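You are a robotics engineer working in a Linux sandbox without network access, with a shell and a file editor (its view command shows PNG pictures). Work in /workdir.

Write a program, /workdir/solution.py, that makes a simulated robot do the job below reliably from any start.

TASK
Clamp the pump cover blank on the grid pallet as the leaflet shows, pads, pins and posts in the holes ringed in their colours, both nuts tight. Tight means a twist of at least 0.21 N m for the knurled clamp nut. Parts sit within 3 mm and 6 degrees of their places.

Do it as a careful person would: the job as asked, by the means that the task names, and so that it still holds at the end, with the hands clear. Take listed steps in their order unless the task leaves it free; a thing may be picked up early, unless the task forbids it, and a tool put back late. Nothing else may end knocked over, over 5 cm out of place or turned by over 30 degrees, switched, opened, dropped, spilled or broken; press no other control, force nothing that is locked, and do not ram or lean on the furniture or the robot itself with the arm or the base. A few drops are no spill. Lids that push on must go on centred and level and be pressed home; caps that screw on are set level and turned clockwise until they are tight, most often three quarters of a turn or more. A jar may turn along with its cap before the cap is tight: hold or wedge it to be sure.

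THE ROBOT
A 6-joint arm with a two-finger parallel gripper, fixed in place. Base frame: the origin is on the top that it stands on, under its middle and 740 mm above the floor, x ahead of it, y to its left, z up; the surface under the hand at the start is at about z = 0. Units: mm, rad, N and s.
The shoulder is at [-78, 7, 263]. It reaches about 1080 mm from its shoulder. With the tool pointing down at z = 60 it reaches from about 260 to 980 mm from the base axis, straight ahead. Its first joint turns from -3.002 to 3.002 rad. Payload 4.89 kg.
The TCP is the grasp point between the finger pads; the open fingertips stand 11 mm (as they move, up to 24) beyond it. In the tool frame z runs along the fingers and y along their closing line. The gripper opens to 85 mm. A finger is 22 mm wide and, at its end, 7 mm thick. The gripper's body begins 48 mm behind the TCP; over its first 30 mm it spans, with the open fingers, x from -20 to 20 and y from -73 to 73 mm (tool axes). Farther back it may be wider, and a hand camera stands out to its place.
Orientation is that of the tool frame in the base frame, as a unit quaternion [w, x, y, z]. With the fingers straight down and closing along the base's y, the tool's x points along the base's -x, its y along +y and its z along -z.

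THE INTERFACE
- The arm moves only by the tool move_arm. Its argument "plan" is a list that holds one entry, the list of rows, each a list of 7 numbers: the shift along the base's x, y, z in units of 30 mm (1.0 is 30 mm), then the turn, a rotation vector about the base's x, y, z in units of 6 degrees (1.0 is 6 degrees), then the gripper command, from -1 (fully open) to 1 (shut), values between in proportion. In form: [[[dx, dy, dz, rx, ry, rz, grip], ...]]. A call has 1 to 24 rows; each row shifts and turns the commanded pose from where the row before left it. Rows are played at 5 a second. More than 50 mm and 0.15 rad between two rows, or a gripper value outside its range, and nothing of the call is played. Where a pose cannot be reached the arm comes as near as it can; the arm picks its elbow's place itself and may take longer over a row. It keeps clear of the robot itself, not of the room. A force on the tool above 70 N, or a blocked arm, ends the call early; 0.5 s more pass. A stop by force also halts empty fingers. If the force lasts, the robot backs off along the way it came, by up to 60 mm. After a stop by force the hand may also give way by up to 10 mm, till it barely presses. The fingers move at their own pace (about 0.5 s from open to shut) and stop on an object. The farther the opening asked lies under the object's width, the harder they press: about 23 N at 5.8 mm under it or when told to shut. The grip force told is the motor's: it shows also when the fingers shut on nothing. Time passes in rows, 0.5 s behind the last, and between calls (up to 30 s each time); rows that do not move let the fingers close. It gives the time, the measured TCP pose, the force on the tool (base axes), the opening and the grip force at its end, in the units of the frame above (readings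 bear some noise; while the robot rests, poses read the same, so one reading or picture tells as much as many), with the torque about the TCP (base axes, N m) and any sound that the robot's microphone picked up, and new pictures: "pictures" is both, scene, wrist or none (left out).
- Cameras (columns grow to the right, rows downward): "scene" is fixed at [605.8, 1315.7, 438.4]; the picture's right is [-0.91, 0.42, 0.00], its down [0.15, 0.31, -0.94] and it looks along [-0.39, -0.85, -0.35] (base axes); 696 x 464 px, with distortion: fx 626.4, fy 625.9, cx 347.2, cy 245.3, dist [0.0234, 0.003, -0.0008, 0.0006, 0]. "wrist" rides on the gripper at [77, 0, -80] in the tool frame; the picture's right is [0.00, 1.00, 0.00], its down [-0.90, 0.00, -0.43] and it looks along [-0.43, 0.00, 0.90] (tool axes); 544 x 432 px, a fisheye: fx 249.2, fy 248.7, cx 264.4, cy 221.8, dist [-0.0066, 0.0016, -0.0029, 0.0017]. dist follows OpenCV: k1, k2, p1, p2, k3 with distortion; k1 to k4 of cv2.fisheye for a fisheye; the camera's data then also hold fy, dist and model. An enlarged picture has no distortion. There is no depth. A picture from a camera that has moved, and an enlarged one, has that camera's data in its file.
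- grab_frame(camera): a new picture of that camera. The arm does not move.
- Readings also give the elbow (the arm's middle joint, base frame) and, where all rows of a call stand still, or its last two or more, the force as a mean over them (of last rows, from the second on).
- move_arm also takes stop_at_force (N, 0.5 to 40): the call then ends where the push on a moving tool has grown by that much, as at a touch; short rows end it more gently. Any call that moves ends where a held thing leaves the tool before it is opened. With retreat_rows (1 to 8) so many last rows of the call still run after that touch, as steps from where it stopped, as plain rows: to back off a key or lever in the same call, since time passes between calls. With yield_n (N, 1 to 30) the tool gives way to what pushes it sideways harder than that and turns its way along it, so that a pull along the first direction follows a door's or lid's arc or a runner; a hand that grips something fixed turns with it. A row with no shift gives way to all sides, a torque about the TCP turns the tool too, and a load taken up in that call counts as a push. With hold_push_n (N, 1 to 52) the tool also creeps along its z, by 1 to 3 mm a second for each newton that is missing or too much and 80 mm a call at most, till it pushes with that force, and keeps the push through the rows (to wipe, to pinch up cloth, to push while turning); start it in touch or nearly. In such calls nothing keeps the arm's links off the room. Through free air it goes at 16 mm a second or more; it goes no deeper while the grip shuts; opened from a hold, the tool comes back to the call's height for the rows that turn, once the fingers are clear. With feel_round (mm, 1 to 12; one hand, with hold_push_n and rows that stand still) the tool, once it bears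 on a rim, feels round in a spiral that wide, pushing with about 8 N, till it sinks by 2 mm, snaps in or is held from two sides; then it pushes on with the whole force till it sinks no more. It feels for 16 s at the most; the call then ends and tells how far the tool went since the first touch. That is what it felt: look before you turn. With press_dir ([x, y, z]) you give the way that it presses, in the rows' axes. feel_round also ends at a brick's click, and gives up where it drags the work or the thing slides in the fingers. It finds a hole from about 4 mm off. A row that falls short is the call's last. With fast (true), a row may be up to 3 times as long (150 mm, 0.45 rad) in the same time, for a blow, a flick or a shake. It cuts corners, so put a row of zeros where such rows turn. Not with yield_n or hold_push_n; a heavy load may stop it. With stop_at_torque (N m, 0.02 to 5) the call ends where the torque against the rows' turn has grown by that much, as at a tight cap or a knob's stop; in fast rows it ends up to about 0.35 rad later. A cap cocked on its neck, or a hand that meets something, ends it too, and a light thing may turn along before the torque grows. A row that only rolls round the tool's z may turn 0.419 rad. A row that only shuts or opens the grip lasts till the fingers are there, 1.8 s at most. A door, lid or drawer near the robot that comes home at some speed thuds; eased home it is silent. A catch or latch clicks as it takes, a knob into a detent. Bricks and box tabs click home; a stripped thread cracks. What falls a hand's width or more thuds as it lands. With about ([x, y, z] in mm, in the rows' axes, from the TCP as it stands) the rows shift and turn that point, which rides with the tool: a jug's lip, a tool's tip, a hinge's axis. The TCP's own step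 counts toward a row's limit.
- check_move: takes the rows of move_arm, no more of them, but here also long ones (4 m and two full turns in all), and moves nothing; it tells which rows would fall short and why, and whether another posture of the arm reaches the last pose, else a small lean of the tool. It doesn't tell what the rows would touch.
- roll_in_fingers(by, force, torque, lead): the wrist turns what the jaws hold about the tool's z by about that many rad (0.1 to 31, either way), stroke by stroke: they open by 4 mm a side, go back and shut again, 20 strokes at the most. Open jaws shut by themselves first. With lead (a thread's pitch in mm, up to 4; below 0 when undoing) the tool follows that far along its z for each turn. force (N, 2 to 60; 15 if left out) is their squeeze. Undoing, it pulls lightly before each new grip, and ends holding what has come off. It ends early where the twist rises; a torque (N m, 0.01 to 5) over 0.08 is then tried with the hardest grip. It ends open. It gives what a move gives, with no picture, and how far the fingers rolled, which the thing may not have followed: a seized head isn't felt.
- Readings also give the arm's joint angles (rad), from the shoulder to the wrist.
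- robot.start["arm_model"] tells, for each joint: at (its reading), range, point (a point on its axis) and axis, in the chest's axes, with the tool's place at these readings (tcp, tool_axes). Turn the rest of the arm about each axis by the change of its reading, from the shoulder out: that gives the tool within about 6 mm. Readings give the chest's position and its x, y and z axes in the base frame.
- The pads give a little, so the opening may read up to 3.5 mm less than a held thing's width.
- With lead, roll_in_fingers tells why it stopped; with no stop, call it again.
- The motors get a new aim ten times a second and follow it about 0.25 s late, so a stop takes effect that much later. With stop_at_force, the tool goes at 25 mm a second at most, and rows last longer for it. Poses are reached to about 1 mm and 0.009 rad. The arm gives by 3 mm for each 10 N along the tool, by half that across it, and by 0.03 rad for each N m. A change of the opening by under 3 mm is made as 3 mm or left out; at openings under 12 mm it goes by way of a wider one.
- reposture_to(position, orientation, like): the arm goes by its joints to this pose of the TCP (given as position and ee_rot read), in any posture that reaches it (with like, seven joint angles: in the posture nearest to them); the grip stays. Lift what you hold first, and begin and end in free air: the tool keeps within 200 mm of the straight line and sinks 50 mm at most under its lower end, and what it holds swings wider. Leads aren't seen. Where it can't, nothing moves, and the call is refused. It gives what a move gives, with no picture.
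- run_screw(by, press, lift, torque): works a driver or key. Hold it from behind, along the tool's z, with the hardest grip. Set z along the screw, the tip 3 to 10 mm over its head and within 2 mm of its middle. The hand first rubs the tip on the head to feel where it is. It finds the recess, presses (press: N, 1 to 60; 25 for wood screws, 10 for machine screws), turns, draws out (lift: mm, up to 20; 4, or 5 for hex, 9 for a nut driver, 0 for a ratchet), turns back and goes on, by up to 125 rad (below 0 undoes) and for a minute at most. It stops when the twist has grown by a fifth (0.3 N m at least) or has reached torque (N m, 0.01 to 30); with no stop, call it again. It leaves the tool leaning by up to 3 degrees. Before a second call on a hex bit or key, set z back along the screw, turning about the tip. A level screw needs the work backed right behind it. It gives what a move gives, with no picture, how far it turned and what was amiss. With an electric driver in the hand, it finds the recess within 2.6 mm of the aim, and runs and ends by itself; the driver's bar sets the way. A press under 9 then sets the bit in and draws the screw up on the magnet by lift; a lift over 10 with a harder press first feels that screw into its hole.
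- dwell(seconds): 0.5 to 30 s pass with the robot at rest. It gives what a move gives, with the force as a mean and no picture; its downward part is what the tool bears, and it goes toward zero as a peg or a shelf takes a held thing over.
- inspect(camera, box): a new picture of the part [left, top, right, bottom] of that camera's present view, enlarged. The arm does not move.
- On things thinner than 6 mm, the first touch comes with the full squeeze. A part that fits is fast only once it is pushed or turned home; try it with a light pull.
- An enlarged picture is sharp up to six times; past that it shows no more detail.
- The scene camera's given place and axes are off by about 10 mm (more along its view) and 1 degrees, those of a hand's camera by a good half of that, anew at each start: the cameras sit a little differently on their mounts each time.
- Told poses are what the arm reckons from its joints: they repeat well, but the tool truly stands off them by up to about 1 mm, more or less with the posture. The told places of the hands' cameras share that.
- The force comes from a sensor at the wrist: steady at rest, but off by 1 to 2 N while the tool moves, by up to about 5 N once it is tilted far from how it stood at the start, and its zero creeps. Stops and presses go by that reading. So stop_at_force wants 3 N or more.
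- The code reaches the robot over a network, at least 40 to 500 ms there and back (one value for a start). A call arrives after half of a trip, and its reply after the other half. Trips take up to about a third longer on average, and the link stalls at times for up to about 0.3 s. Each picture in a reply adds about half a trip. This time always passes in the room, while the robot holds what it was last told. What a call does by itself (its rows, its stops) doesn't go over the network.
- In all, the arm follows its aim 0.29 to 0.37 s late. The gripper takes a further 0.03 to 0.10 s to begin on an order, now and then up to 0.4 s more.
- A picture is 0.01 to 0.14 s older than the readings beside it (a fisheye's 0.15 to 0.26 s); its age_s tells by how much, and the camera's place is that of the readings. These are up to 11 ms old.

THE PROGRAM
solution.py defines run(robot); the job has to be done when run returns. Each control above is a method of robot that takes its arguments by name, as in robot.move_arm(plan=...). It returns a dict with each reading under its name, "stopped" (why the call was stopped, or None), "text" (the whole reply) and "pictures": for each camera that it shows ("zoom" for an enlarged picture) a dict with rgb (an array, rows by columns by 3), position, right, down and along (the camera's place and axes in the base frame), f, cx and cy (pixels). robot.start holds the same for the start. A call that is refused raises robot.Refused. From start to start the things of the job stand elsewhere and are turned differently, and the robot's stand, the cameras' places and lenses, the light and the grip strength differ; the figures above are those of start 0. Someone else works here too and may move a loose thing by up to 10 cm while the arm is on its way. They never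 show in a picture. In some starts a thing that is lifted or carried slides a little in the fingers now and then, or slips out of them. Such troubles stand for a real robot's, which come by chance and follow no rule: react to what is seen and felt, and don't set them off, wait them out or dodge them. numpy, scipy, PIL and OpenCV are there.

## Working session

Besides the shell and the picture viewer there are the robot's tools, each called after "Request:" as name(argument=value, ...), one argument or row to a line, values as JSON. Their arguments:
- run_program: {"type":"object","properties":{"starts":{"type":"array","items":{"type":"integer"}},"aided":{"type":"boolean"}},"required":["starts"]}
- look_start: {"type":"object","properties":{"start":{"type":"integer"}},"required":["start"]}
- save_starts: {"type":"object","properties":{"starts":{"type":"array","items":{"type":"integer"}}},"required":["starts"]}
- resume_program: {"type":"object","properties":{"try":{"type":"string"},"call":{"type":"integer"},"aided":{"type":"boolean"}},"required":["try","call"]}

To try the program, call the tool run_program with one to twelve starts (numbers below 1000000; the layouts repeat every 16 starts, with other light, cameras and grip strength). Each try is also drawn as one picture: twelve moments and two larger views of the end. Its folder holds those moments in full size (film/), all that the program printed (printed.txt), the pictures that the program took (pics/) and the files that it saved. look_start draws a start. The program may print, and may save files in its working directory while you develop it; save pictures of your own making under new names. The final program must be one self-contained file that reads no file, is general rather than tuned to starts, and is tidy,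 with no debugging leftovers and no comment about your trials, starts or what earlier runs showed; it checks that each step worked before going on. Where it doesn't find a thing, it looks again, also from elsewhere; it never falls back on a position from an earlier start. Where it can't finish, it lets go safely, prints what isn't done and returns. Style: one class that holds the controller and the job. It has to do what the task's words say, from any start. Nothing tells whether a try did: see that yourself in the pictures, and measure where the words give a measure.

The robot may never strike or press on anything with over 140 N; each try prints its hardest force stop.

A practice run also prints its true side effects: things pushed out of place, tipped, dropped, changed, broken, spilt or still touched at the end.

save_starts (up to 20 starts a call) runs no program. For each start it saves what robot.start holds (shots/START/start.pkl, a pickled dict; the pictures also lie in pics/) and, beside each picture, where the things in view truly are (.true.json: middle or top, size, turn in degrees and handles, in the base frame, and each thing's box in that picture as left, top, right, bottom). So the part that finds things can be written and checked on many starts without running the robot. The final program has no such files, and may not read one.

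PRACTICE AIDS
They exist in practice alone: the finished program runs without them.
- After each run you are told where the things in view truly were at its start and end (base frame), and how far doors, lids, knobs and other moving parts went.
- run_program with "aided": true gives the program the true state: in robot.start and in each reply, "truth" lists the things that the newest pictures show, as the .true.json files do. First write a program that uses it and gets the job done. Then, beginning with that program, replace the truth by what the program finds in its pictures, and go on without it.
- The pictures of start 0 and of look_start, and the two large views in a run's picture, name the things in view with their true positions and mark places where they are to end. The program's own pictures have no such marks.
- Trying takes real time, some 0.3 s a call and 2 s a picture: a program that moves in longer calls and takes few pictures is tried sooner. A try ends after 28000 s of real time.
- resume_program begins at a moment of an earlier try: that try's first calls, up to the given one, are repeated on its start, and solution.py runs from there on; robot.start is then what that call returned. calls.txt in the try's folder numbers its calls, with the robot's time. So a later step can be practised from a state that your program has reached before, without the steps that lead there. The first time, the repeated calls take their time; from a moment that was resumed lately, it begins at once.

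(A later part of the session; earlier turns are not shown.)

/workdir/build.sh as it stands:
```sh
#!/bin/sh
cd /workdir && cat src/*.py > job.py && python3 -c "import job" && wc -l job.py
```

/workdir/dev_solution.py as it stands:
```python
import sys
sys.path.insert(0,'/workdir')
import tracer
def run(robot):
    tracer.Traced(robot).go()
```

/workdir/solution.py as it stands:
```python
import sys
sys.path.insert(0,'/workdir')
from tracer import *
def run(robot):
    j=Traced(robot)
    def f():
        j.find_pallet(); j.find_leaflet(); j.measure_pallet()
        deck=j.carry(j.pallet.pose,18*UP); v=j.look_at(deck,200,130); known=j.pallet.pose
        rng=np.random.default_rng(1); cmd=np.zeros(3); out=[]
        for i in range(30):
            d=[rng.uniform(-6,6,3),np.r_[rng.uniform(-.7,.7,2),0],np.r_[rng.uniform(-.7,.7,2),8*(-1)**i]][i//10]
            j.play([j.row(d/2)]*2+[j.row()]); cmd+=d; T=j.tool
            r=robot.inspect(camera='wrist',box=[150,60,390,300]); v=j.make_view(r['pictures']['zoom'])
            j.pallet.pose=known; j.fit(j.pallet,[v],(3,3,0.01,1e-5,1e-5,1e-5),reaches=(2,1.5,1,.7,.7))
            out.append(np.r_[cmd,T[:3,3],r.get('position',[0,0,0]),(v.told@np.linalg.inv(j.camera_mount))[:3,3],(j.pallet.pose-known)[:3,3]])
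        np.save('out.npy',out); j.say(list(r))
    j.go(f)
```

```bash
cd /workdir && cat src/40_fit.py src/50_detect.py
```

```text
    # ------------------------------------------------------------------ fitting shapes to pictures

    def edges(self, view, thing, reach):
        """Finds the picture's edges within reach (mm) of a thing's visible contour.

        For each point of the contour it gives how far aside the edge lies (mm), how clear it is
        (0 to 1), and the direction in which the point would have to move to get there.
        """
        eye = view.camera[:3, 3]
        points, tangents, marks = self.contour(thing.kind, thing.pose, eye)
        total = len(points)
        shown = self.visible(view, points, [thing])
        points, tangents = points[shown], tangents[shown]
        if len(points) < 8:
            return None
        across = np.cross(points - eye, tangents)
        across /= np.linalg.norm(across, axis=1, keepdims=True).clip(1e-6)
        pixels = self.project(view, points)
        along = self.project(view, points + 0.1 * tangents) - pixels
        along /= np.linalg.norm(along, axis=1, keepdims=True).clip(1e-9)
        normals = along[:, ::-1] * [1, -1]
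        scale = 10 * ((self.project(view, points + 0.1 * across) - pixels) * normals).sum(1)
        span = max(1.5, reach * np.median(abs(scale)))
        steps = np.arange(-np.ceil(span) - 2, np.ceil(span) + 2.1, 0.5)
        profiles = 0
        for slide in -1.5, 0, 1.5:
            spots = ((pixels + slide * along)[:, None] + normals[:, None] * steps[:, None]).astype(np.float32)
            profiles += cv2.remap(view.image, spots, None, cv2.INTER_LINEAR, borderMode=cv2.BORDER_REPLICATE)
        slopes = np.linalg.norm(gaussian_filter1d(profiles, 1.5, axis=1, order=1, mode="nearest"), axis=2) / 1.5
        before, slope, after = slopes[:, :-2], slopes[:, 1:-1], slopes[:, 2:]
        clear = np.where((slope > before) & (slope >= after), slope ** 2 / (slope ** 2 + 0.03 ** 2), 0)
        best = np.arange(len(points)), (clear * slope ** 0.3 * np.exp(-(steps[1:-1] / span) ** 2)).argmax(1)
        bend = (before[best] - 2 * slope[best] + after[best]).clip(max=-1e-9)
        aside = steps[1:-1][best[1]] + 0.25 * ((before[best] - after[best]) / bend).clip(-1, 1)
        grain = 1 / abs(scale).clip(0.05)
        return Record(points=points, across=across, aside=aside * grain * np.sign(scale), clear=clear[best],
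                      grain=grain, marks=marks[shown], share=len(points) / total)

    @staticmethod
    def weights(edges, reach):
        """Weights that make a whole contour count about as much as a dozen good measurements."""
        noise = 0.1 + 0.3 * edges.grain
        agree = 1 / (1 + (edges.aside / np.maximum(1.5 * noise, reach / 3)) ** 2)
        return 12 * edges.clear * agree ** 2 / noise ** 2 / max(len(noise), 60)

    def fit(self, thing, views, spread, axes=np.eye(3), reaches=(3, 2, 1.5, 1, 0.7)):
        """Moves a thing to where the views show it, and gives how well it matches them (0 to 1).

        spread tells how far it may be off: mm along the axes, then rad about them.
        """
        stiffness, moved = np.diag(1 / np.square(spread)), np.zeros(6)
        for reach in reaches:
            centre = self.carry(thing.pose, self.shapes[thing.kind].middle)
            matrix, pull = stiffness.copy(), -stiffness @ moved
            for edges in filter(None, (self.edges(view, thing, reach) for view in views)):
                effect = np.c_[edges.across @ axes, np.cross(edges.points - centre, edges.across) @ axes]
                weighted = effect.T * self.weights(edges, reach)
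                matrix += weighted @ effect
                pull += weighted @ edges.aside
            step = np.linalg.solve(matrix, pull)
            moved += step
            turn, axis = axes @ step[3:], thing.pose[:3, 2]
            if thing.kind in ROUND:
                turn -= axis * (axis @ turn)
            thing.pose = self.pose(centre + axes @ step[:3], turn) @ self.shifted(thing.pose, -centre)
        return self.match(thing, views)

    def match(self, thing, views):
        """The share of a thing's contour that lies on edges in the views; nil if it is mostly hidden."""
        scores = []
        for edges in (self.edges(view, thing, 1.0) for view in views):
            if edges and edges.share > (0.1 if thing is self.pallet else 0.3):
                hits = edges.clear * np.exp(-0.5 * (edges.aside / (0.25 + 0.7 * edges.grain)) ** 2)
                scores.append(np.mean([hits[part].mean() for part in (edges.marks, ~edges.marks) if part.sum() > 3]))
        return float(np.mean(scores)) if scores else 0.0

    def calibrate(self, views, lifts=(0,)):
        """Finds how the camera truly sits on the hand, from views of the pallet from several sides."""
        holes = np.array([(i * PITCH, j * PITCH, DECK) for i in (-3, -1, 1, 3) for j in (-1, 1)])
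        rough, fix, sightings = self.pallet.pose, self.camera_fix, []
        for view in views:
            if self.refind_pallet(view, 25, lifts, (10, 10, 10, 0.03, 0.03, 0.2)):
                sightings.append((view, self.project(view, self.carry(self.pallet.pose, holes))))
            self.pallet.pose = rough
        if len(sightings) < 4:
            raise RuntimeError("the pallet shows in too few pictures")

        def misfit(guess):
            self.pallet.pose = rough @ self.pose(guess[:3], guess[3] * UP)
            self.camera_fix = fix @ self.pose(guess[4:7], guess[7:])
            for view in views:
                view.camera = view.told @ self.camera_fix
            errors = [self.project(view, self.carry(self.pallet.pose, holes)) - pixels for view, pixels in sightings]
            return np.r_[np.ravel(errors), 2 * self.pallet.pose[2, 3]]

        best = least_squares(misfit, np.zeros(10), loss="soft_l1", x_scale="jac").x
        if np.median(abs(misfit(best))) > 1.5:
            raise RuntimeError("the pictures of the pallet do not agree")

    # ------------------------------------------------------------------ finding things

    def from_above(self, view, centre, count, cell, height):
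        """A view redrawn on a level grid at that height, count by count cells round centre."""
        xs, ys = (middle + (np.arange(count) - (count - 1) / 2) * cell for middle in centre[:2])
        points = np.dstack([*np.meshgrid(xs, ys), np.full((count, count), height)])
        pixels = self.project(view, points).astype(np.float32)
        return cv2.remap(view.image, pixels, None, cv2.INTER_LINEAR, borderValue=(np.nan,) * 3)

    def edge_map(self, view, centre, count, cell, height):
        """How clearly edges run which way (as doubled angles), on such a grid."""
        fine = 2 if cell * view.lens["f"] > 1.5 * view.camera[2, 3] else 1
        level = self.from_above(view, centre, count * fine, cell / fine, height)
        dy, dx = np.nan_to_num(np.gradient(level, cell / fine, axis=(0, 1)))
        tensor = np.dstack([(dx * dx - dy * dy).sum(2), (2 * dx * dy).sum(2), (dx * dx + dy * dy).sum(2)])
        tensor = cv2.GaussianBlur(cv2.resize(tensor, (count, count), interpolation=cv2.INTER_AREA), (0, 0), 0.5)
        return (tensor[..., :2] / (tensor[..., 2:] + 0.035 ** 2)).astype(np.float32)

    def propose(self, view, kind, centre, radius, lift=0.0, turns=None):
        """The likeliest poses of an upright thing within radius of centre, with their scores, best first."""
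        shape = self.shapes[kind]
        cell = 1.0 if shape.size < 30 else 2.0 if shape.size < 100 else 3.0
        if turns is None:
            turns = [0] if kind in ROUND else np.linspace(0, 2 * np.pi, int(1.4 * shape.size), endpoint=False)
        points, tangents, _ = self.contour(kind, np.eye(4), 1e4 * UP + 1)
        level = abs(points[:, 2] - shape.face) < 0.5
        places, ways = points[level, :2] @ [1, 1j] / cell, np.angle(tangents[level, :2] @ [1, 1j])
        half, count = int(abs(places).max()) + 2, int(radius / cell)
        field = self.edge_map(view, centre, 2 * (count + half) + 1, cell, lift + shape.face)
        best, best_turn = np.zeros((2, 2 * count + 1, 2 * count + 1), np.float32)
        for turn in turns:
            spots, normals = places * np.exp(1j * turn) + half * (1 + 1j), -np.exp(2j * (ways + turn))
            pattern = np.zeros((2 * half + 1, 2 * half + 1, 2), np.float32)
            cells = spots.imag.round().astype(int), spots.real.round().astype(int)
            np.add.at(pattern, cells, np.c_[normals.real, normals.imag] / len(spots))
            score = cv2.matchTemplate(field, pattern, cv2.TM_CCORR)
            best_turn[score > best] = turn
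            best = np.maximum(best, score)
        peaks = np.argwhere((best > 0.3) & (best == cv2.dilate(best, np.ones((11, 11), np.uint8))))
        return [(best[y, x], self.pose((*centre[:2] + cell * (np.array([x, y]) - count), lift), best_turn[y, x] * UP))
                for y, x in sorted(peaks, key=lambda peak: -best[tuple(peak)])]

    def refind_pallet(self, view, radius, lifts=(0,), spread=RESTING):
        """Moves the pallet to the place within radius where the view shows it; False if there is none."""
        pallet, known = self.pallet, self.pallet.pose
        turns = np.arctan2(known[1, 0], known[0, 0]) + np.arange(-radius // 5, radius // 5 + 1) / 70
        guesses = [guess for lift in lifts for guess in self.propose(view, "pallet", known[:3, 3], radius, lift, turns)]
        for _, guess in sorted(guesses, key=lambda guess: -guess[0])[:3]:
            self.put_pallet(guess)
            if self.fit(pallet, [view], spread, reaches=(3, 3, 2, 2, 1.5, 1, 0.7)) > 0.65:
                self.put_pallet(pallet.pose)
                return True
        self.put_pallet(known)
        return False

    def put_pallet(self, pose):
        """Notes the pallet's pose; the parts that are home go with it."""
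        self.pallet.pose = pose
        for thing in self.things:
            if thing.seat is not None:
                thing.pose = pose @ thing.seat

    @staticmethod
    def coloured(kind, tints):
        """Which tints (taken against the table's) have the hue of this kind of part."""
        colour = (tints[..., 1] + 1j * tints[..., 2] + TABLE_COLOUR) * np.exp(-1j * HUES[kind])
        return (abs(colour) > 0.3) & (abs(np.angle(colour)) < 0.6)

    def has_its_colour(self, view, thing):
        """Whether a part has the colour of its kind; what glare has bleached counts for nothing."""
        if thing.kind not in HUES:
            return True
        inside = np.zeros(view.image.shape[:2], np.uint8)
        for solid in self.shapes[thing.kind].solids:
            pixels = self.project(view, self.carry(thing.pose, solid.corners))
            cv2.fillConvexPoly(inside, cv2.convexHull(pixels.clip(-999, 1999).round().astype(np.int32)), 1)
        around = cv2.dilate(inside, np.ones((61, 61), np.uint8)) > inside
        if not around.any():
            return False
        tints = view.image[cv2.erode(inside, None) > 0] - np.median(view.image[around], axis=0)
        own = self.coloured(thing.kind, tints)
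        return own.sum() + 0.03 * len(own) >= 0.25 * (own | (tints[:, 0] < 0.5)).sum()

    def add(self, thing):
        """Takes a thing into the list unless it would be inside a known one."""
        def core(item):
            shape = self.shapes[item.kind]
            return self.carry(item.pose, np.vstack([shape.middle, 0.8 * shape.corners + 0.2 * shape.middle]))

        if all(min(self.distance(other, core(thing)).min(), self.distance(thing, core(other)).min()) > 0
               for other in self.things):
            self.things.append(thing)

    def borne(self, point):
        """Whether the table or a known thing is right under a point."""
        return point[2] < 1 or any(self.distance(thing, (point - 2 * UP)[None])[0] < 0 for thing in self.things)

    def scan(self, view, kinds, centre, radius, lift=0.0):
        """Adds the things of these kinds that a view shows within radius of centre, resting at that height."""
        found = []
        for kind in kinds:
            guesses = [(score, self.thing(kind, pose)) for score, pose in self.propose(view, kind, centre, radius, lift)
                       if score > 0.5 and self.borne(pose[:3, 3])]
            middles = np.reshape([self.middle(thing) for _, thing in guesses], (-1, 3))
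            for (score, thing), shown in zip(guesses, self.visible(view, middles)):
                if shown and self.has_its_colour(view, thing):
                    match = self.fit(thing, [view], RESTING, reaches=(2.5, 2, 1.2, 0.8))
                    if match > 0.55 and score + match > 1.25:
                        found.append((match + score / 2 + (self.shapes[kind].size > 30), thing))
        for _, thing in sorted(found, key=lambda entry: -entry[0]):
            refuted = any(old.kind == thing.kind and np.linalg.norm((old.pose - thing.pose)[:3, 3]) < 6
                          for old in self.refuted)
            if not refuted and self.match(thing, [view]) > 0.55:
                self.add(thing)

    def patches(self, view, kind, centre, radius, height):
        """The middles of patches in a peg's colour and size that no known thing accounts for."""
        level = self.from_above(view, centre, 2 * radius + 1, 1.0, height)
        mask = self.coloured(kind, level - np.median(view.image[::8, ::8], axis=(0, 1))).astype(np.uint8)
        for operation, size in (cv2.MORPH_CLOSE, 7), (cv2.MORPH_OPEN, 9):
            mask = cv2.morphologyEx(mask, operation, cv2.getStructuringElement(cv2.MORPH_ELLIPSE, (size, size)))
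        _, _, sizes, middles = cv2.connectedComponentsWithStats(mask)
        middles = middles[(sizes[:, cv2.CC_STAT_AREA] > 120) & (sizes[:, cv2.CC_STAT_AREA] < 1500)]
        middles = np.c_[middles - radius + centre[:2], np.full(len(middles), height)]
        return middles[self.visible(view, middles)]

    def silhouette(self, view, kind):
        """A view that shows nothing but what has the colour of this kind of part."""
        mask = self.coloured(kind, view.image - np.median(view.image[::8, ::8], axis=(0, 1))).astype(np.uint8)
        for operation, size in (cv2.MORPH_OPEN, 3), (cv2.MORPH_CLOSE, 25):
            mask = cv2.morphologyEx(mask, operation, cv2.getStructuringElement(cv2.MORPH_ELLIPSE, (size, size)))
        mask = cv2.GaussianBlur(mask.astype(np.float32), (0, 0), 1.5)
        return Record(**{**vars(view), "image": np.dstack([mask, 0 * mask, 0 * mask])})

    def settle(self, peg):
        """Squares up the pose of a peg that nearly rests on the table; from then on one view will do for it."""
        shape, axis = self.shapes[peg.kind], peg.pose[:3, 2]
        tilt = np.arccos(axis[2].clip(-1, 1))
        square = round(2 * tilt / np.pi) * np.pi / 2
        flat = abs(tilt - square) < 0.12
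        peg.pose = (self.pose(self.middle(peg), np.arctan2(axis[1], axis[0]) * UP)
                    @ self.pose(turn=(0, square if flat else tilt, 0)) @ self.pose(-shape.middle))
        lowest = self.carry(peg.pose, np.vstack([shape.corners, 0 * UP]))[:, 2].min()
        if lowest < 3:
            peg.pose = self.shifted(peg.pose, -lowest * UP)
            peg.views = [] if flat else peg.views

    def examine(self, kind, point):
        """Looks closely for a peg that stands, lies or leans near a point, and adds it."""
        peg, found = self.thing(kind, None, self.look_round(point, 50)), []
        masks = [self.silhouette(view, kind) for view in peg.views]
        ways = [(np.pi / 2, turn) for turn in np.arange(12) * np.pi / 6] + [(0, 0), (np.pi, 0)]
        for (tilt, turn), middle in product(ways, self.patches(peg.views[0], kind, point, 45, point[2])):
            peg.pose = self.pose(middle, turn * UP) @ self.pose(turn=(0, tilt, 0))
            peg.pose = peg.pose @ self.pose(-1.1 * self.shapes[kind].middle)
            self.fit(peg, masks, FREE, reaches=(9, 7, 5, 5, 4, 3, 2, 1))
            found.append((self.fit(peg, peg.views, FREE, reaches=(2, 1.5, 1, 0.7)), peg.pose))
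        match, peg.pose = max(found, key=lambda entry: entry[0], default=(0, None))
        if match > 0.5:
            self.settle(peg)
            self.add(peg)

    def look_round(self, point, radius):
        """Close views of a point from above and from two sides."""
        views = [self.look_at(point, 220, radius)]
        for bearing in self.bearing(point) + np.array([2.2, -2.2]):
            views.append(self.look_at(point, 220, radius, slant=0.4, bearing=bearing))
        return views

    def spot_pallet(self, view):
        """Looks for the pallet in a wide view, either way round."""
        centre = view.tool[:3, 3]
        found = []
        for _, guess in self.propose(view, "pallet", centre, 450)[:3]:
            for turn in 0, np.pi:
                pallet = self.thing("pallet", guess @ self.pose(turn=turn * UP))
                match = self.fit(pallet, [view], (10, 10, 8, 1e-4, 1e-4, 0.2), reaches=(6, 4, 4, 3, 2, 2))
                found.append((match, pallet))
        match, pallet = max(found, key=lambda entry: entry[0], default=(0, None))
        return pallet if match > 0.5 else None

    def spot_leaflet(self, view):
        """The best match in a wide view for the leaflet's board, which stands behind the pallet."""
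        corners = np.array([(-210, -96.5, 0), (210, -96.5, 0), (210, 38.5, 265), (-210, 38.5, 265)])
        sides = np.roll(corners, -1, axis=0) - corners
        points = (corners + sides * np.linspace(0.03, 0.97, 12)[:, None, None]).reshape(-1, 3)
        inward = np.tile(np.roll(sides, -1, axis=0) / np.linalg.norm(np.roll(sides, -1, axis=0), axis=1)[:, None], (12, 1))
        flat = self.shifted(self.pallet.pose, -self.pallet.pose[2, 3] * UP)
        best = np.array([0.0, 330.0, 0.0])
        for spans, counts, depth in ((220, 130, 0.35), (37, 33, 21), 8), ((14, 10, 0.04), (9, 11, 9), 3):
            places = best + np.array(list(product(*(np.linspace(-a, a, n) for a, n in zip(spans, counts)))))
            poses = np.tile(np.eye(4), (len(places), 1, 1))
            poses[:, :3, :3] = Rotation.from_rotvec(places[:, 2:] * UP).as_matrix()
            poses[:, :2, 3] = places[:, :2]
            pixels = (self.project(view, self.carry(flat @ poses, points + side * depth * inward)) for side in (1, -1))
            inner, outer = (cv2.remap(view.image, side.astype(np.float32), None, cv2.INTER_LINEAR) for side in pixels)
            scores = np.tanh(3 * (inner - outer)[..., 0]).mean(1)
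            best = places[scores.argmax()]
        pose = flat @ poses[scores.argmax()] @ self.pose(turn=np.pi / 2 * UP) @ self.pose(turn=(np.pi / 2, 0, 0))
        return scores.max(), self.thing("leaflet", pose)

    @staticmethod
    def bearing(point):
        """The direction in which a point lies from the shoulder."""
        return np.arctan2(point[1] - SHOULDER[1], point[0] - SHOULDER[0])

    def find_pallet(self):
        """Looks over the table from high up, further and further round, till the pallet shows."""
        self.move(self.shifted(self.tool, max(0.0, 340 - self.tool[2, 3]) * UP))
        ahead = self.bearing(self.tool[:3, 3])
        for swing in 0, 0.5, -0.5, 1, -1, 1.6, -1.6, 2.2, -2.2:
            bearing = np.clip(ahead + swing, -1.4, 1.8)
            self.travel([self.hand_down(SHOULDER + (450 * np.cos(bearing), 450 * np.sin(bearing), 120), bearing)])
            self.pallet = self.spot_pallet(self.wide_view())
            if self.pallet:
                self.things.append(self.pallet)
                return
        raise RuntimeError("the pallet is not to be seen")

    def find_leaflet(self):
        """Finds the leaflet, so that the arm can keep off it."""
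        sightings = []
        for along, turn in (0, 0), (60, 0.4), (-60, -0.4):
            above = [self.pallet.pose @ self.hand_down((along, back, 470), turn + spin - np.pi / 2)
                     for back in (150, 100) for spin in (0, 0.3, -0.3)]
            self.travel(above)
            sightings.append(self.spot_leaflet(self.wide_view()))
            if sightings[-1][0] > 0.55:
                break
        score, leaflet = max(sightings, key=lambda entry: entry[0])
        if score > 0.3:
            self.things.append(leaflet)

    def measure_pallet(self):
        """Views the pallet from all round, which fixes both its place and the camera's."""
        deck = self.carry(self.pallet.pose, DECK * UP)
        bearing = self.bearing(deck)
        views = [self.look_at(deck, distance, 135, slant, bearing + aside, bearing + turn)
                 for distance, slant, aside, turn in ((330, 0, 0, -2.4), (210, 0, 0, -0.8), (250, 0.4, 1.2, 0),
                                                      (330, 0, 0, 0.8), (210, 0, 0, 2.4), (250, 0.4, -1.2, 2))]
        self.calibrate(views, lifts=range(-20, 21, 4))
        self.calibrate(views)

    def table_spots(self):
        """Spots round the pallet at which a part can lie."""
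        grid = np.array(list(product(range(-520, 561, 40), range(-280, 361, 40), [8.0])))
        spots = self.carry(self.pallet.pose, grid)
        reach = np.linalg.norm((spots - SHOULDER)[:, :2], axis=1)
        usable = (reach > 120) & (reach < 930)
        for thing in self.things:
            if thing.kind in ("stand", "leaflet"):
                usable &= (self.distance(thing, spots) > 10) & (self.distance(thing, spots + (0, 0, 70)) > -30)
        return spots[usable]

    def missing(self, wanted):
        """The kinds of which fewer things are known than there must be."""
        return [kind for kind in wanted if sum(thing.kind == kind for thing in self.things) < THINGS[kind]]

    def search(self, wanted, centre, lifts=(0.0,)):
        """Searches outward from centre, at these heights, till all things of the wanted kinds are known.

        A first round looks straight down. A second one looks at a slant, and gives what a close
        view has refuted another chance.
        """
        spots, ring = self.table_spots(), 35 * np.array([(1, 0, 0), (0, 1, 0), (-1, 0, 0), (0, -1, 0)])
        for slant in 0, 0.4:
            unseen, examined = spots, []
            if slant and self.missing(wanted):
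                self.refuted = []
            while self.missing(wanted) and len(unseen) > 3:
                urgency = np.exp(-np.linalg.norm(unseen - centre, axis=1) / 250)
                target = spots[((np.linalg.norm(spots[:, None] - unseen, axis=2) < 150) @ urgency).argmax()]
                seen = np.linalg.norm(unseen - target, axis=1) < 150
                try:
                    view = self.look_at(target, 400, 200, slant)
                    seen |= np.all([self.visible(view, unseen + aside) for aside in ring], axis=0)
                    for lift in lifts:
                        self.scan(view, self.missing(wanted) if lift else THINGS, target, 240, lift)
                    for lift, kind in product(lifts, PEGS):
                        for point in self.patches(view, kind, target, 220, lift + 10):
                            if kind in self.missing(wanted) and self.borne(point - 10 * UP) \
                                    and all(np.linalg.norm(point - old) > 15 for old in examined):
                                examined.append(point)
                                self.examine(kind, point)
                except RuntimeError as trouble:
                    print(f"Cannot look at {target[:2].round()}: {trouble}.")
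                unseen = unseen[~seen]
```

```bash
cd /workdir && cat src/60_handle.py src/70_job.py src/99_tail.py
```

```text
    # ------------------------------------------------------------------ choosing grips

    def grip(self, kind, tool, turns, width, cost, along=0.0, skew=0.0):
        """One style of grip: the tool's poses in the part's frame, for each turn about the part's axis.

        A skewed grip comes at the part out of true, and turns it into line as the fingers shut.
        """
        tools, holds = (np.array([self.pose((along, 0, 0), (turn + aside) * UP) @ tool for turn in turns])
                        for aside in (skew, 0))
        opening = min((width + 28 * abs(np.sin(skew))) / np.cos(skew) + 12, FULL_OPENING)
        lean = np.arccos(np.clip(-tool[2, 2], -1, 1))
        cost += 4 * abs(skew) + 0.6 * (tool[2, 0] < -1e-6)
        direct = not skew and lean < (0.01 if kind == "nut" else 1)
        return Record(tools=tools, holds=holds, width=width, opening=opening, lean=lean, cost=cost, direct=direct)

    def grips(self, kind):
        """The ways to take a part. The hand may lean; a peg that is not upright may also be taken crosswise."""
        part, grips = PARTS[kind], []
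        all_round, either_way = np.arange(24) * np.pi / 12, np.array([0, np.pi])

        def leaning(lean, width, corner=None):
            corner = corner or np.clip((2.5 if part.tips < 10 else 6) / (np.tan(abs(lean)) + 1e-6), 4, 11)
            side = 1 if lean > 0 else -1
            return self.hand_down((side * corner, 0, part.tips), 0, lean) @ self.pose((side * 11, 0, -self.fingertip(width)))

        for lean in [0.0] + [side * lean for lean in (0.1, 0.2, 0.35, 0.5, 0.65, 0.8, 0.95) for side in (1, -1)]:
            if kind == "arm":
                grips += [self.grip(kind, leaning(lean, part.width), either_way, part.width, 0.3 * (along != -8), along, skew)
                          for skew in (0, 0.3, -0.3, 0.6, -0.6) for along in (-8, -22, 10)]
                grips.append(self.grip(kind, leaning(lean, 80), either_way + np.pi / 2, 80, 3))
            else:
                grips.append(self.grip(kind, leaning(lean, part.width), all_round, part.width, 0))
            if kind in PEGS and abs(lean) > 0.6:
                grips += [self.grip(kind, leaning(lean, part.width, corner), all_round, part.width, 0.05 * corner)
                          for corner in (8, 11)]
        if kind in PEGS:
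            body = self.shapes[kind].solids[1]
            for slant, side, along in product((-0.4, 0, 0.4, 0.8), (1, -1), (0, 8, -8)):
                depth = (part.width / 2 - 2.5 - 11 * abs(np.sin(slant))) / np.cos(slant)
                tool = self.hand_down(((body.low + body.high) / 2 + along) * UP, 0, side * (np.pi / 2 + slant))
                tool = tool @ self.pose((depth - self.fingertip(part.width)) * UP)
                grips.append(self.grip(kind, tool, all_round, part.width, 3 + 0.1 * abs(along)))
        return grips

    def rate(self, tools, opening, ignore, rise, back_off=0.0):
        """What it costs to work at each tool pose, with room to rise and to back off; infinite if there is none."""
        free = self.room(tools, opening, ignore) > 0
        for shifts in np.tile(rise * UP, (len(tools), 1)), -back_off * tools[:, :3, 2]:
            if free.any():
                free[free] = self.room_along(tools[free], shifts[free], opening, ignore) > 0
        costs = np.full(len(tools), np.inf)
        if free.any():
            tools = tools[free]
            tilt = np.arccos((-tools[:, 2, 2]).clip(-1, 1))
            cramp = 10 - self.room(self.shifted(tools, 10 * UP), opening, ignore).clip(max=10)
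            costs[free] = 3 * tilt + 3 * tilt ** 2 + 0.02 * cramp ** 2 + 0.05 * self.effort(tools)
        return costs

    def plan_picks(self, parts, seat):
        """The best ways to pick up one of the parts, each with whether it can go straight on to the seat."""
        def least_cost(grip):
            return grip.cost + 6 * min(grip.lean, 1)

        plans = []
        for grip, part in product(sorted(self.grips(parts[0].kind), key=least_cost), parts):
            if len(plans) > 12 and least_cost(grip) > min(plan.cost for plan in plans) + 2.5:
                break
            picking = self.rate(part.pose @ grip.tools, grip.opening, [part], 15, BACK_OFF)
            placing = np.full(len(picking), np.inf)
            if grip.direct and picking.min() < np.inf:
                placing = self.rate(self.pallet.pose @ seat @ grip.holds, grip.width + 8, [part], HOVER - seat[2, 3])
            if part.kind in ROUND:
                placing[:] = placing.min()
            detour = DETOUR + 3 * grip.lean
            costs = grip.cost + picking + np.minimum(placing, detour)
            plans += [Record(part=part, grip=grip, tool=grip.tools[i], hold=grip.holds[i], cost=costs[i],
                             direct=placing[i] < detour) for i in np.argsort(costs)[:3] if costs[i] < np.inf]
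        return sorted(plans, key=lambda plan: plan.cost)

    # ------------------------------------------------------------------ handling parts

    def forget(self, part):
        """Strikes a part from the list; the search for it begins where it was last known."""
        self.things = [thing for thing in self.things if thing is not part]
        self.lost = part

    def look_again(self, part):
        """Fits a part anew in a close view, whichever way round it lies."""
        known, fits = part.pose, []
        view = self.close_view(self.middle(part), self.shapes[part.kind].size + 15)
        for turn in np.linspace(0, 2 * np.pi, {"blank": 4, "arm": 2}.get(part.kind, 1), endpoint=False):
            part.pose = known @ self.pose(turn=turn * UP)
            self.fit(part, [view] + part.views, FREE if part.views else RESTING, reaches=(4, 3, 3, 2, 1, 0.7))
            fits.append((self.match(part, [view]), part.pose))
        match, part.pose = max(fits, key=lambda entry: entry[0])
        if part.views and part.kind in PEGS:
            self.settle(part)
        if match < 0.45:
            part.pose = known
            self.forget(part)
            self.refuted.append(part)
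            raise RuntimeError(f"the {part.kind} is no longer where it was")

    def holding(self):
        """Whether the fingers stand as far apart as the held part is wide."""
        return self.held is not None and -4 < self.reading["width"] - self.held.width < 2

    def pick(self, kind, seat):
        """Picks up the handiest loose part of a kind, and tells whether it can go straight to its seat."""
        loose = [thing for thing in self.things if thing.kind == kind and thing.seat is None]
        plans = loose and self.plan_picks(loose, seat)
        if not plans:
            for part in loose:
                self.forget(part)
            raise RuntimeError(f"there is no {kind} that the fingers can get at")
        tools = np.array([plan.part.pose @ plan.tool for plan in plans])
        self.set_opening(plans[0].grip.opening)
        chosen = self.travel(tools @ self.pose(-BACK_OFF * UP), lambda index: [tools[index]])
        plan, part = plans[chosen], plans[chosen].part
        self.set_opening(plan.grip.opening)
        self.look_again(part)
        tool = part.pose @ plan.tool
        if np.linalg.norm(tool[:3, 3] - tools[chosen, :3, 3]) > 5 \
                or np.linalg.norm(self.turn_between(tool, tools[chosen])) > 0.15:
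            raise RuntimeError(f"the {kind} lies otherwise than it seemed")
        self.move(tool @ self.pose(-45 * UP), step=15)
        if self.touch(tool, 10):
            self.forget(part)
            raise RuntimeError(f"the fingers met something on the way to the {kind}")
        self.held, part.grip, part.width = part, np.linalg.inv(plan.hold), plan.grip.width
        self.set_opening(0)
        if not self.holding():
            raise RuntimeError(f"the fingers did not get the {kind}")
        self.move(self.shifted(self.tool, 12 * UP))
        return plan.direct

    def view_past_fingers(self):
        return self.close_view(self.carry(self.tool, np.array([20.0, 0, 40])), 130)

    def check_grip(self, view):
        """Tells whether a view shows that the held part has slid along the pads, and notes where to."""
        if not self.holding():
            raise RuntimeError(f"the {self.held.kind} has left the fingers")
        part, known, closing = self.held, self.held.pose, self.tool[:3, 1]
        onward = np.cross(closing, UP) / np.linalg.norm(np.cross(closing, UP))
        axes = np.c_[onward, closing, np.cross(onward, closing)]
        best = max(self.fit(part, [view], (0.6, 0.2, 0.6, 0.003, 0.015, 0.003), axes, (2, 1.5, 1, 0.7)) + 0.1, 0.55)
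        slid = False
        for x, z in product((0, -5, 5), (0, -5, 5, -10)):
            if best < 0.78 or x == z == 0:
                part.pose = self.shifted(known, axes @ (x, 0, z))
                match = self.fit(part, [view], (4, 0.2, 4, 0.003, 0.08, 0.003), axes, (4, 3, 2, 1.5, 1, 0.7, 0.7))
                if match > best:
                    best, slid, part.grip = match, True, np.linalg.inv(self.tool) @ part.pose
        self.put_tool(self.tool)
        return slid

    def check_pallet(self, view):
        """Tells whether a view shows the pallet in its place; if not, it is looked for from further off."""
        known = self.pallet.pose
        in_place = self.fit(self.pallet, [view], (1.5, 1.5, 0.1, 1e-4, 1e-4, 0.003), reaches=(2, 1.5, 1, 0.7)) > 0.55
        self.put_pallet(self.pallet.pose if in_place else known)
        if not in_place and not any(self.refind_pallet(self.look_at(known[:3, 3], 380, 240, slant), 130)
                                    for slant in (0, 0.4)):
            raise RuntimeError("the pallet is not to be seen")
        return in_place

    def bring_over(self, places, rise):
        """Carries the held part to above the best of these poses, and gives that pose."""
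        part = self.held
        tools = places @ np.linalg.inv(part.grip)
        costs = self.rate(tools, part.width + 8, [part], rise)
        if part.kind == "nut":
            costs[~(abs(self.joints(tools)[:, 5] + 1) < 1.3)] = np.inf
        order = np.argsort(costs)[:np.isfinite(costs).sum()]
        return places[order[self.travel(self.shifted(tools[order], rise * UP), lambda index: [tools[order[index]]])]]

    def let_go(self, rise):
        """Opens the fingers a little and draws them off upward."""
        part, self.held = self.held, None
        self.set_opening(part.width + 8)
        self.move(self.shifted(self.tool, 20 * UP), step=10)
        self.move(self.shifted(self.tool, (rise - 20) * UP))

    def set_aside(self):
        """Puts the held part on a free spot of the table: upright, or lying if it is held crosswise."""
        part, size = self.held, self.shapes[self.held.kind].size
        spots = self.carry(self.pallet.pose, np.array(list(product(range(-300, 301, 20), range(-130, 201, 20), [8]))))
        gaps = np.min([self.distance(thing, spots) for thing in self.things if thing is not part], axis=0) - size
        remote = (abs(np.linalg.norm((spots - SHOULDER)[:, :2], axis=1) - 520) - 130).clip(0)
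        merit = gaps.clip(max=60) - remote - 0.03 * np.linalg.norm(spots - self.middle(part), axis=1)
        places = np.array([self.pose(spots[i] * (1, 1, 0), turn * UP) for i in np.argsort(-merit)[:12] if gaps[i] > 5
                           for turn in np.arange(12) * np.pi / 6]).reshape(-1, 4, 4)
        if part.kind in PEGS and part.grip[2, 2] > -0.45:
            lying = self.pose((0, 0, part.width / 2), (0, np.pi / 2, 0)) @ self.pose(-size * UP)
            places = places[self.rate(places @ self.hand_down(20 * UP, 0, 0.65), 30, [part], 15, BACK_OFF) < np.inf]
            closing = part.grip[1, :2]
            level = [self.pose(turn=(np.arctan2(closing[0], closing[1]) + turn) * UP) for turn in (0, np.pi)]
            places = np.vstack([places @ lying @ turn for turn in level])
        place = self.bring_over(places, 70)
        self.check_grip(self.view_past_fingers())
        tool = place @ np.linalg.inv(part.grip)
        self.move(self.shifted(tool, 20 * UP))
        self.touch(self.shifted(tool, -10 * UP), 6)
        self.let_go(70)
        part.pose, part.views = place, []

    def lower_onto(self, seat):
        """Lowers the held part into its seat till it bears; a nut ends on the top of its stud."""
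        part, entry = self.held, PARTS[self.held.kind].entry
        seats = np.array([seat @ self.pose(turn=step * np.pi / 12 * UP) for step in range(24 if part.kind in ROUND else 1)])

        def too_high():
            if not self.holding():
                raise RuntimeError(f"the {part.kind} has left the fingers")
            return part.pose[2, 3] - (self.pallet.pose @ seat)[2, 3] > (entry - 0.5 if part.kind == "nut" else 3.5)

        found_afresh = False
        for _ in range(3):
            turned = np.linalg.inv(self.pallet.pose) @ self.bring_over(self.pallet.pose @ seats, HOVER - seat[2, 3])
            view = self.view_past_fingers()
            if self.check_grip(view) and part.kind == "nut":
                raise RuntimeError("the nut has slid off the middle of the fingers")
            found_afresh = not found_afresh and not self.check_pallet(view)
            if found_afresh:
                continue
            goal = self.pallet.pose @ turned @ np.linalg.inv(part.grip)
            self.move(self.shifted(goal, (HOVER - seat[2, 3]) * UP), self.shifted(goal, (entry + 9) * UP), step=15)
            self.touch(self.shifted(goal, -6 * UP), 9)
            if too_high():
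                self.feel_round()
            if too_high():
                self.check_grip(self.view_past_fingers())
            if not too_high():
                return
            self.move(self.shifted(self.tool, (HOVER - part.pose[2, 3]) * UP), step=15)
        raise RuntimeError(f"the {part.kind} does not go home")

    def feel_round(self):
        self.play([self.row()] * 5, hold_push_n=9, feel_round=3, press_dir=[0, 0, -1])

    def tighten(self):
        """Turns the nut between the fingers till the twist is reached."""
        for _ in range(4):
            reading = self.note(self.robot.roll_in_fingers(by=20, force=20, torque=NUT_TORQUE, lead=THREAD_LEAD))
            self.opening = reading["width"]
            if "rose to the torque" in reading["text"]:
                return
        raise RuntimeError("the nut does not get tight")

    def screw_on(self):
        """Starts the held nut on its thread under a light push, then runs it down."""
        self.play([self.row()] * 5, hold_push_n=4)
        self.play([self.row(turn=-0.2 * UP)] * 10, hold_push_n=4)
        self.tighten()

    def shows_in(self, part, seat):
        """Whether a close view from where the hand is shows the part in its seat."""
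        part.pose = self.pallet.pose @ seat
        view = self.close_view(self.middle(part), self.shapes[part.kind].size + 15)
        return self.fit(part, [view], (0.4, 0.4, 0.3, 0.003, 0.003, 0.01), reaches=(1.5, 1, 0.7)) > 0.6

    def examine_seat(self, kind, seat):
        """Looks from three sides for a part that is in a seat or perched on it, and adds it."""
        self.check_pallet(self.look_at(self.carry(self.pallet.pose, DECK * UP), 300, 140))
        home, found = self.pallet.pose @ seat, []
        part = self.thing(kind, home)
        part.views = self.look_round(self.middle(part), self.shapes[kind].size + 25)
        for rise in np.arange(0, PARTS[kind].entry + 3, 4):
            part.pose = self.shifted(home, rise * UP)
            found.append((self.fit(part, part.views, (1.5, 1.5, 3, 0.04, 0.04, 0.04)), part.pose))
        match, part.pose = max(found, key=lambda entry: entry[0])
        if match > 0.55:
            self.things.append(part)
            if np.linalg.norm((part.pose - home)[:3, 3]) < 2 and np.linalg.norm(self.turn_between(home, part.pose)) < 0.07:
                part.seat = seat

    # ------------------------------------------------------------------ the job

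    def seats(self):
        """The leaflet's steps: each part with its pose in the pallet's frame."""
        steps = []
        for kind, part in PARTS.items():
            places = {"blank": [(0, 0, 0)], "arm": [(STUDS[0] - 6, 0, 0), (STUDS[1] + 6, 0, np.pi)]}.get(kind)
            if kind in PEGS:
                places = [(i * PITCH, j * PITCH, 0) for i, j in RINGS[kind]]
            for x, y, turn in places or [(x, 0, 0) for x in STUDS]:
                steps.append((kind, self.pose((x, y, part.seat), turn * UP)))
        return steps

    def survey(self):
        """Finds the pallet, the leaflet and the parts."""
        self.find_pallet()
        self.find_leaflet()
        self.measure_pallet()
        self.search(THINGS, self.pallet.pose[:3, 3])

    def mount(self, kind, seat):
        """Fetches a part and puts it in its seat, by way of the table where the first grip will not do."""
        for _ in range(3):
            if self.pick(kind, seat):
                break
            self.set_aside()
        else:
            raise RuntimeError(f"no grip on the {kind} suits its seat")
        part = self.held
        self.lower_onto(seat)
        if kind == "nut":
            self.screw_on()
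        self.let_go(70)
        if not self.shows_in(part, seat):
            self.forget(part)
            raise RuntimeError(f"the {kind} does not show in its seat")
        part.seat = seat

    def check_nuts(self):
        """Tries both nuts once more, since each clamp may have eased the other."""
        grip = self.grips("nut")[0]
        for nut in [thing for thing in self.things if thing.kind == "nut" and thing.seat is not None]:
            self.set_opening(grip.opening)
            for _ in range(3):
                tools = nut.pose @ grip.tools
                costs = self.rate(tools, grip.opening, [nut], 60) + abs(self.joints(tools)[:, 5] + 0.5)
                order = np.argsort(costs)[:np.isfinite(costs).sum()]
                tool = grip.tools[order[self.travel(self.shifted(tools[order], 60 * UP))]]
                if self.check_pallet(self.view_past_fingers()):
                    break
            self.move(self.shifted(nut.pose @ tool, 20 * UP), step=15)
            if self.touch(nut.pose @ tool, 8):
                raise RuntimeError("the fingers met something on the way to a nut")
            self.tighten()
            self.move(self.shifted(self.tool, 100 * UP), step=15)

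    def recover(self, kind, seat):
        """After a mishap: puts down what is still held, frees the hand, and finds what has gone astray."""
        if self.holding():
            if np.linalg.norm(self.held.pose[:2, 3] - (self.pallet.pose @ seat)[:2, 3]) < 10:
                self.move(self.shifted(self.tool, max(0.0, HOVER - self.held.pose[2, 3]) * UP), step=15)
            self.set_aside()
        if self.held:
            self.forget(self.held)
            self.held = None
            self.set_opening(max(self.reading["width"], self.lost.width) + 8)
        centre = self.middle(self.lost) if self.lost else self.pallet.pose[:3, 3]
        if self.lost and np.linalg.norm((centre - (self.pallet.pose @ seat)[:3, 3])[:2]) < 30 and self.missing([kind]):
            self.examine_seat(kind, seat)
        self.search(self.missing(PARTS), centre * (1, 1, 0), lifts=(0.0, DECK, PARTS["arm"].seat))
        self.lost = None

    def take_step(self, kind, seat):
        """Gets one part into its seat, trying afresh after each mishap."""
        for attempt in range(8):
            try:
                if attempt:
                    self.recover(kind, seat)
                if not any(thing.seat is seat for thing in self.things):
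                    self.mount(kind, seat)
                return
            except (RuntimeError, self.robot.Refused) as trouble:
                print(f"Setback with the {kind}: {trouble}.")
        raise RuntimeError(f"the {kind} could not be mounted")

    def withdraw(self):
        """Puts down what is still held and takes the hand clear."""
        try:
            if self.holding():
                self.set_aside()
            self.travel([self.shifted(self.tool, rise * UP) for rise in (120, 60)]
                        + [self.tool @ self.pose(-100 * UP)])
        except (RuntimeError, self.robot.Refused) as trouble:
            print(f"The hand stays where it is: {trouble}.")

    def run(self):
        steps = self.seats()
        try:
            self.survey()
            while steps:
                self.take_step(*steps[0])
                steps.pop(0)
            self.check_nuts()
            print("The blank is clamped and both nuts are tight.")
        except (RuntimeError, self.robot.Refused) as trouble:
            print(f"Stopped: {trouble}. Not mounted: {', '.join(kind for kind, _ in steps)}.")
        self.withdraw()

def run(robot):
    PalletJob(robot).run()
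```

```bash
cd /workdir && ./build.sh && cp dev_solution.py solution.py
```

```text
1318 job.py
```

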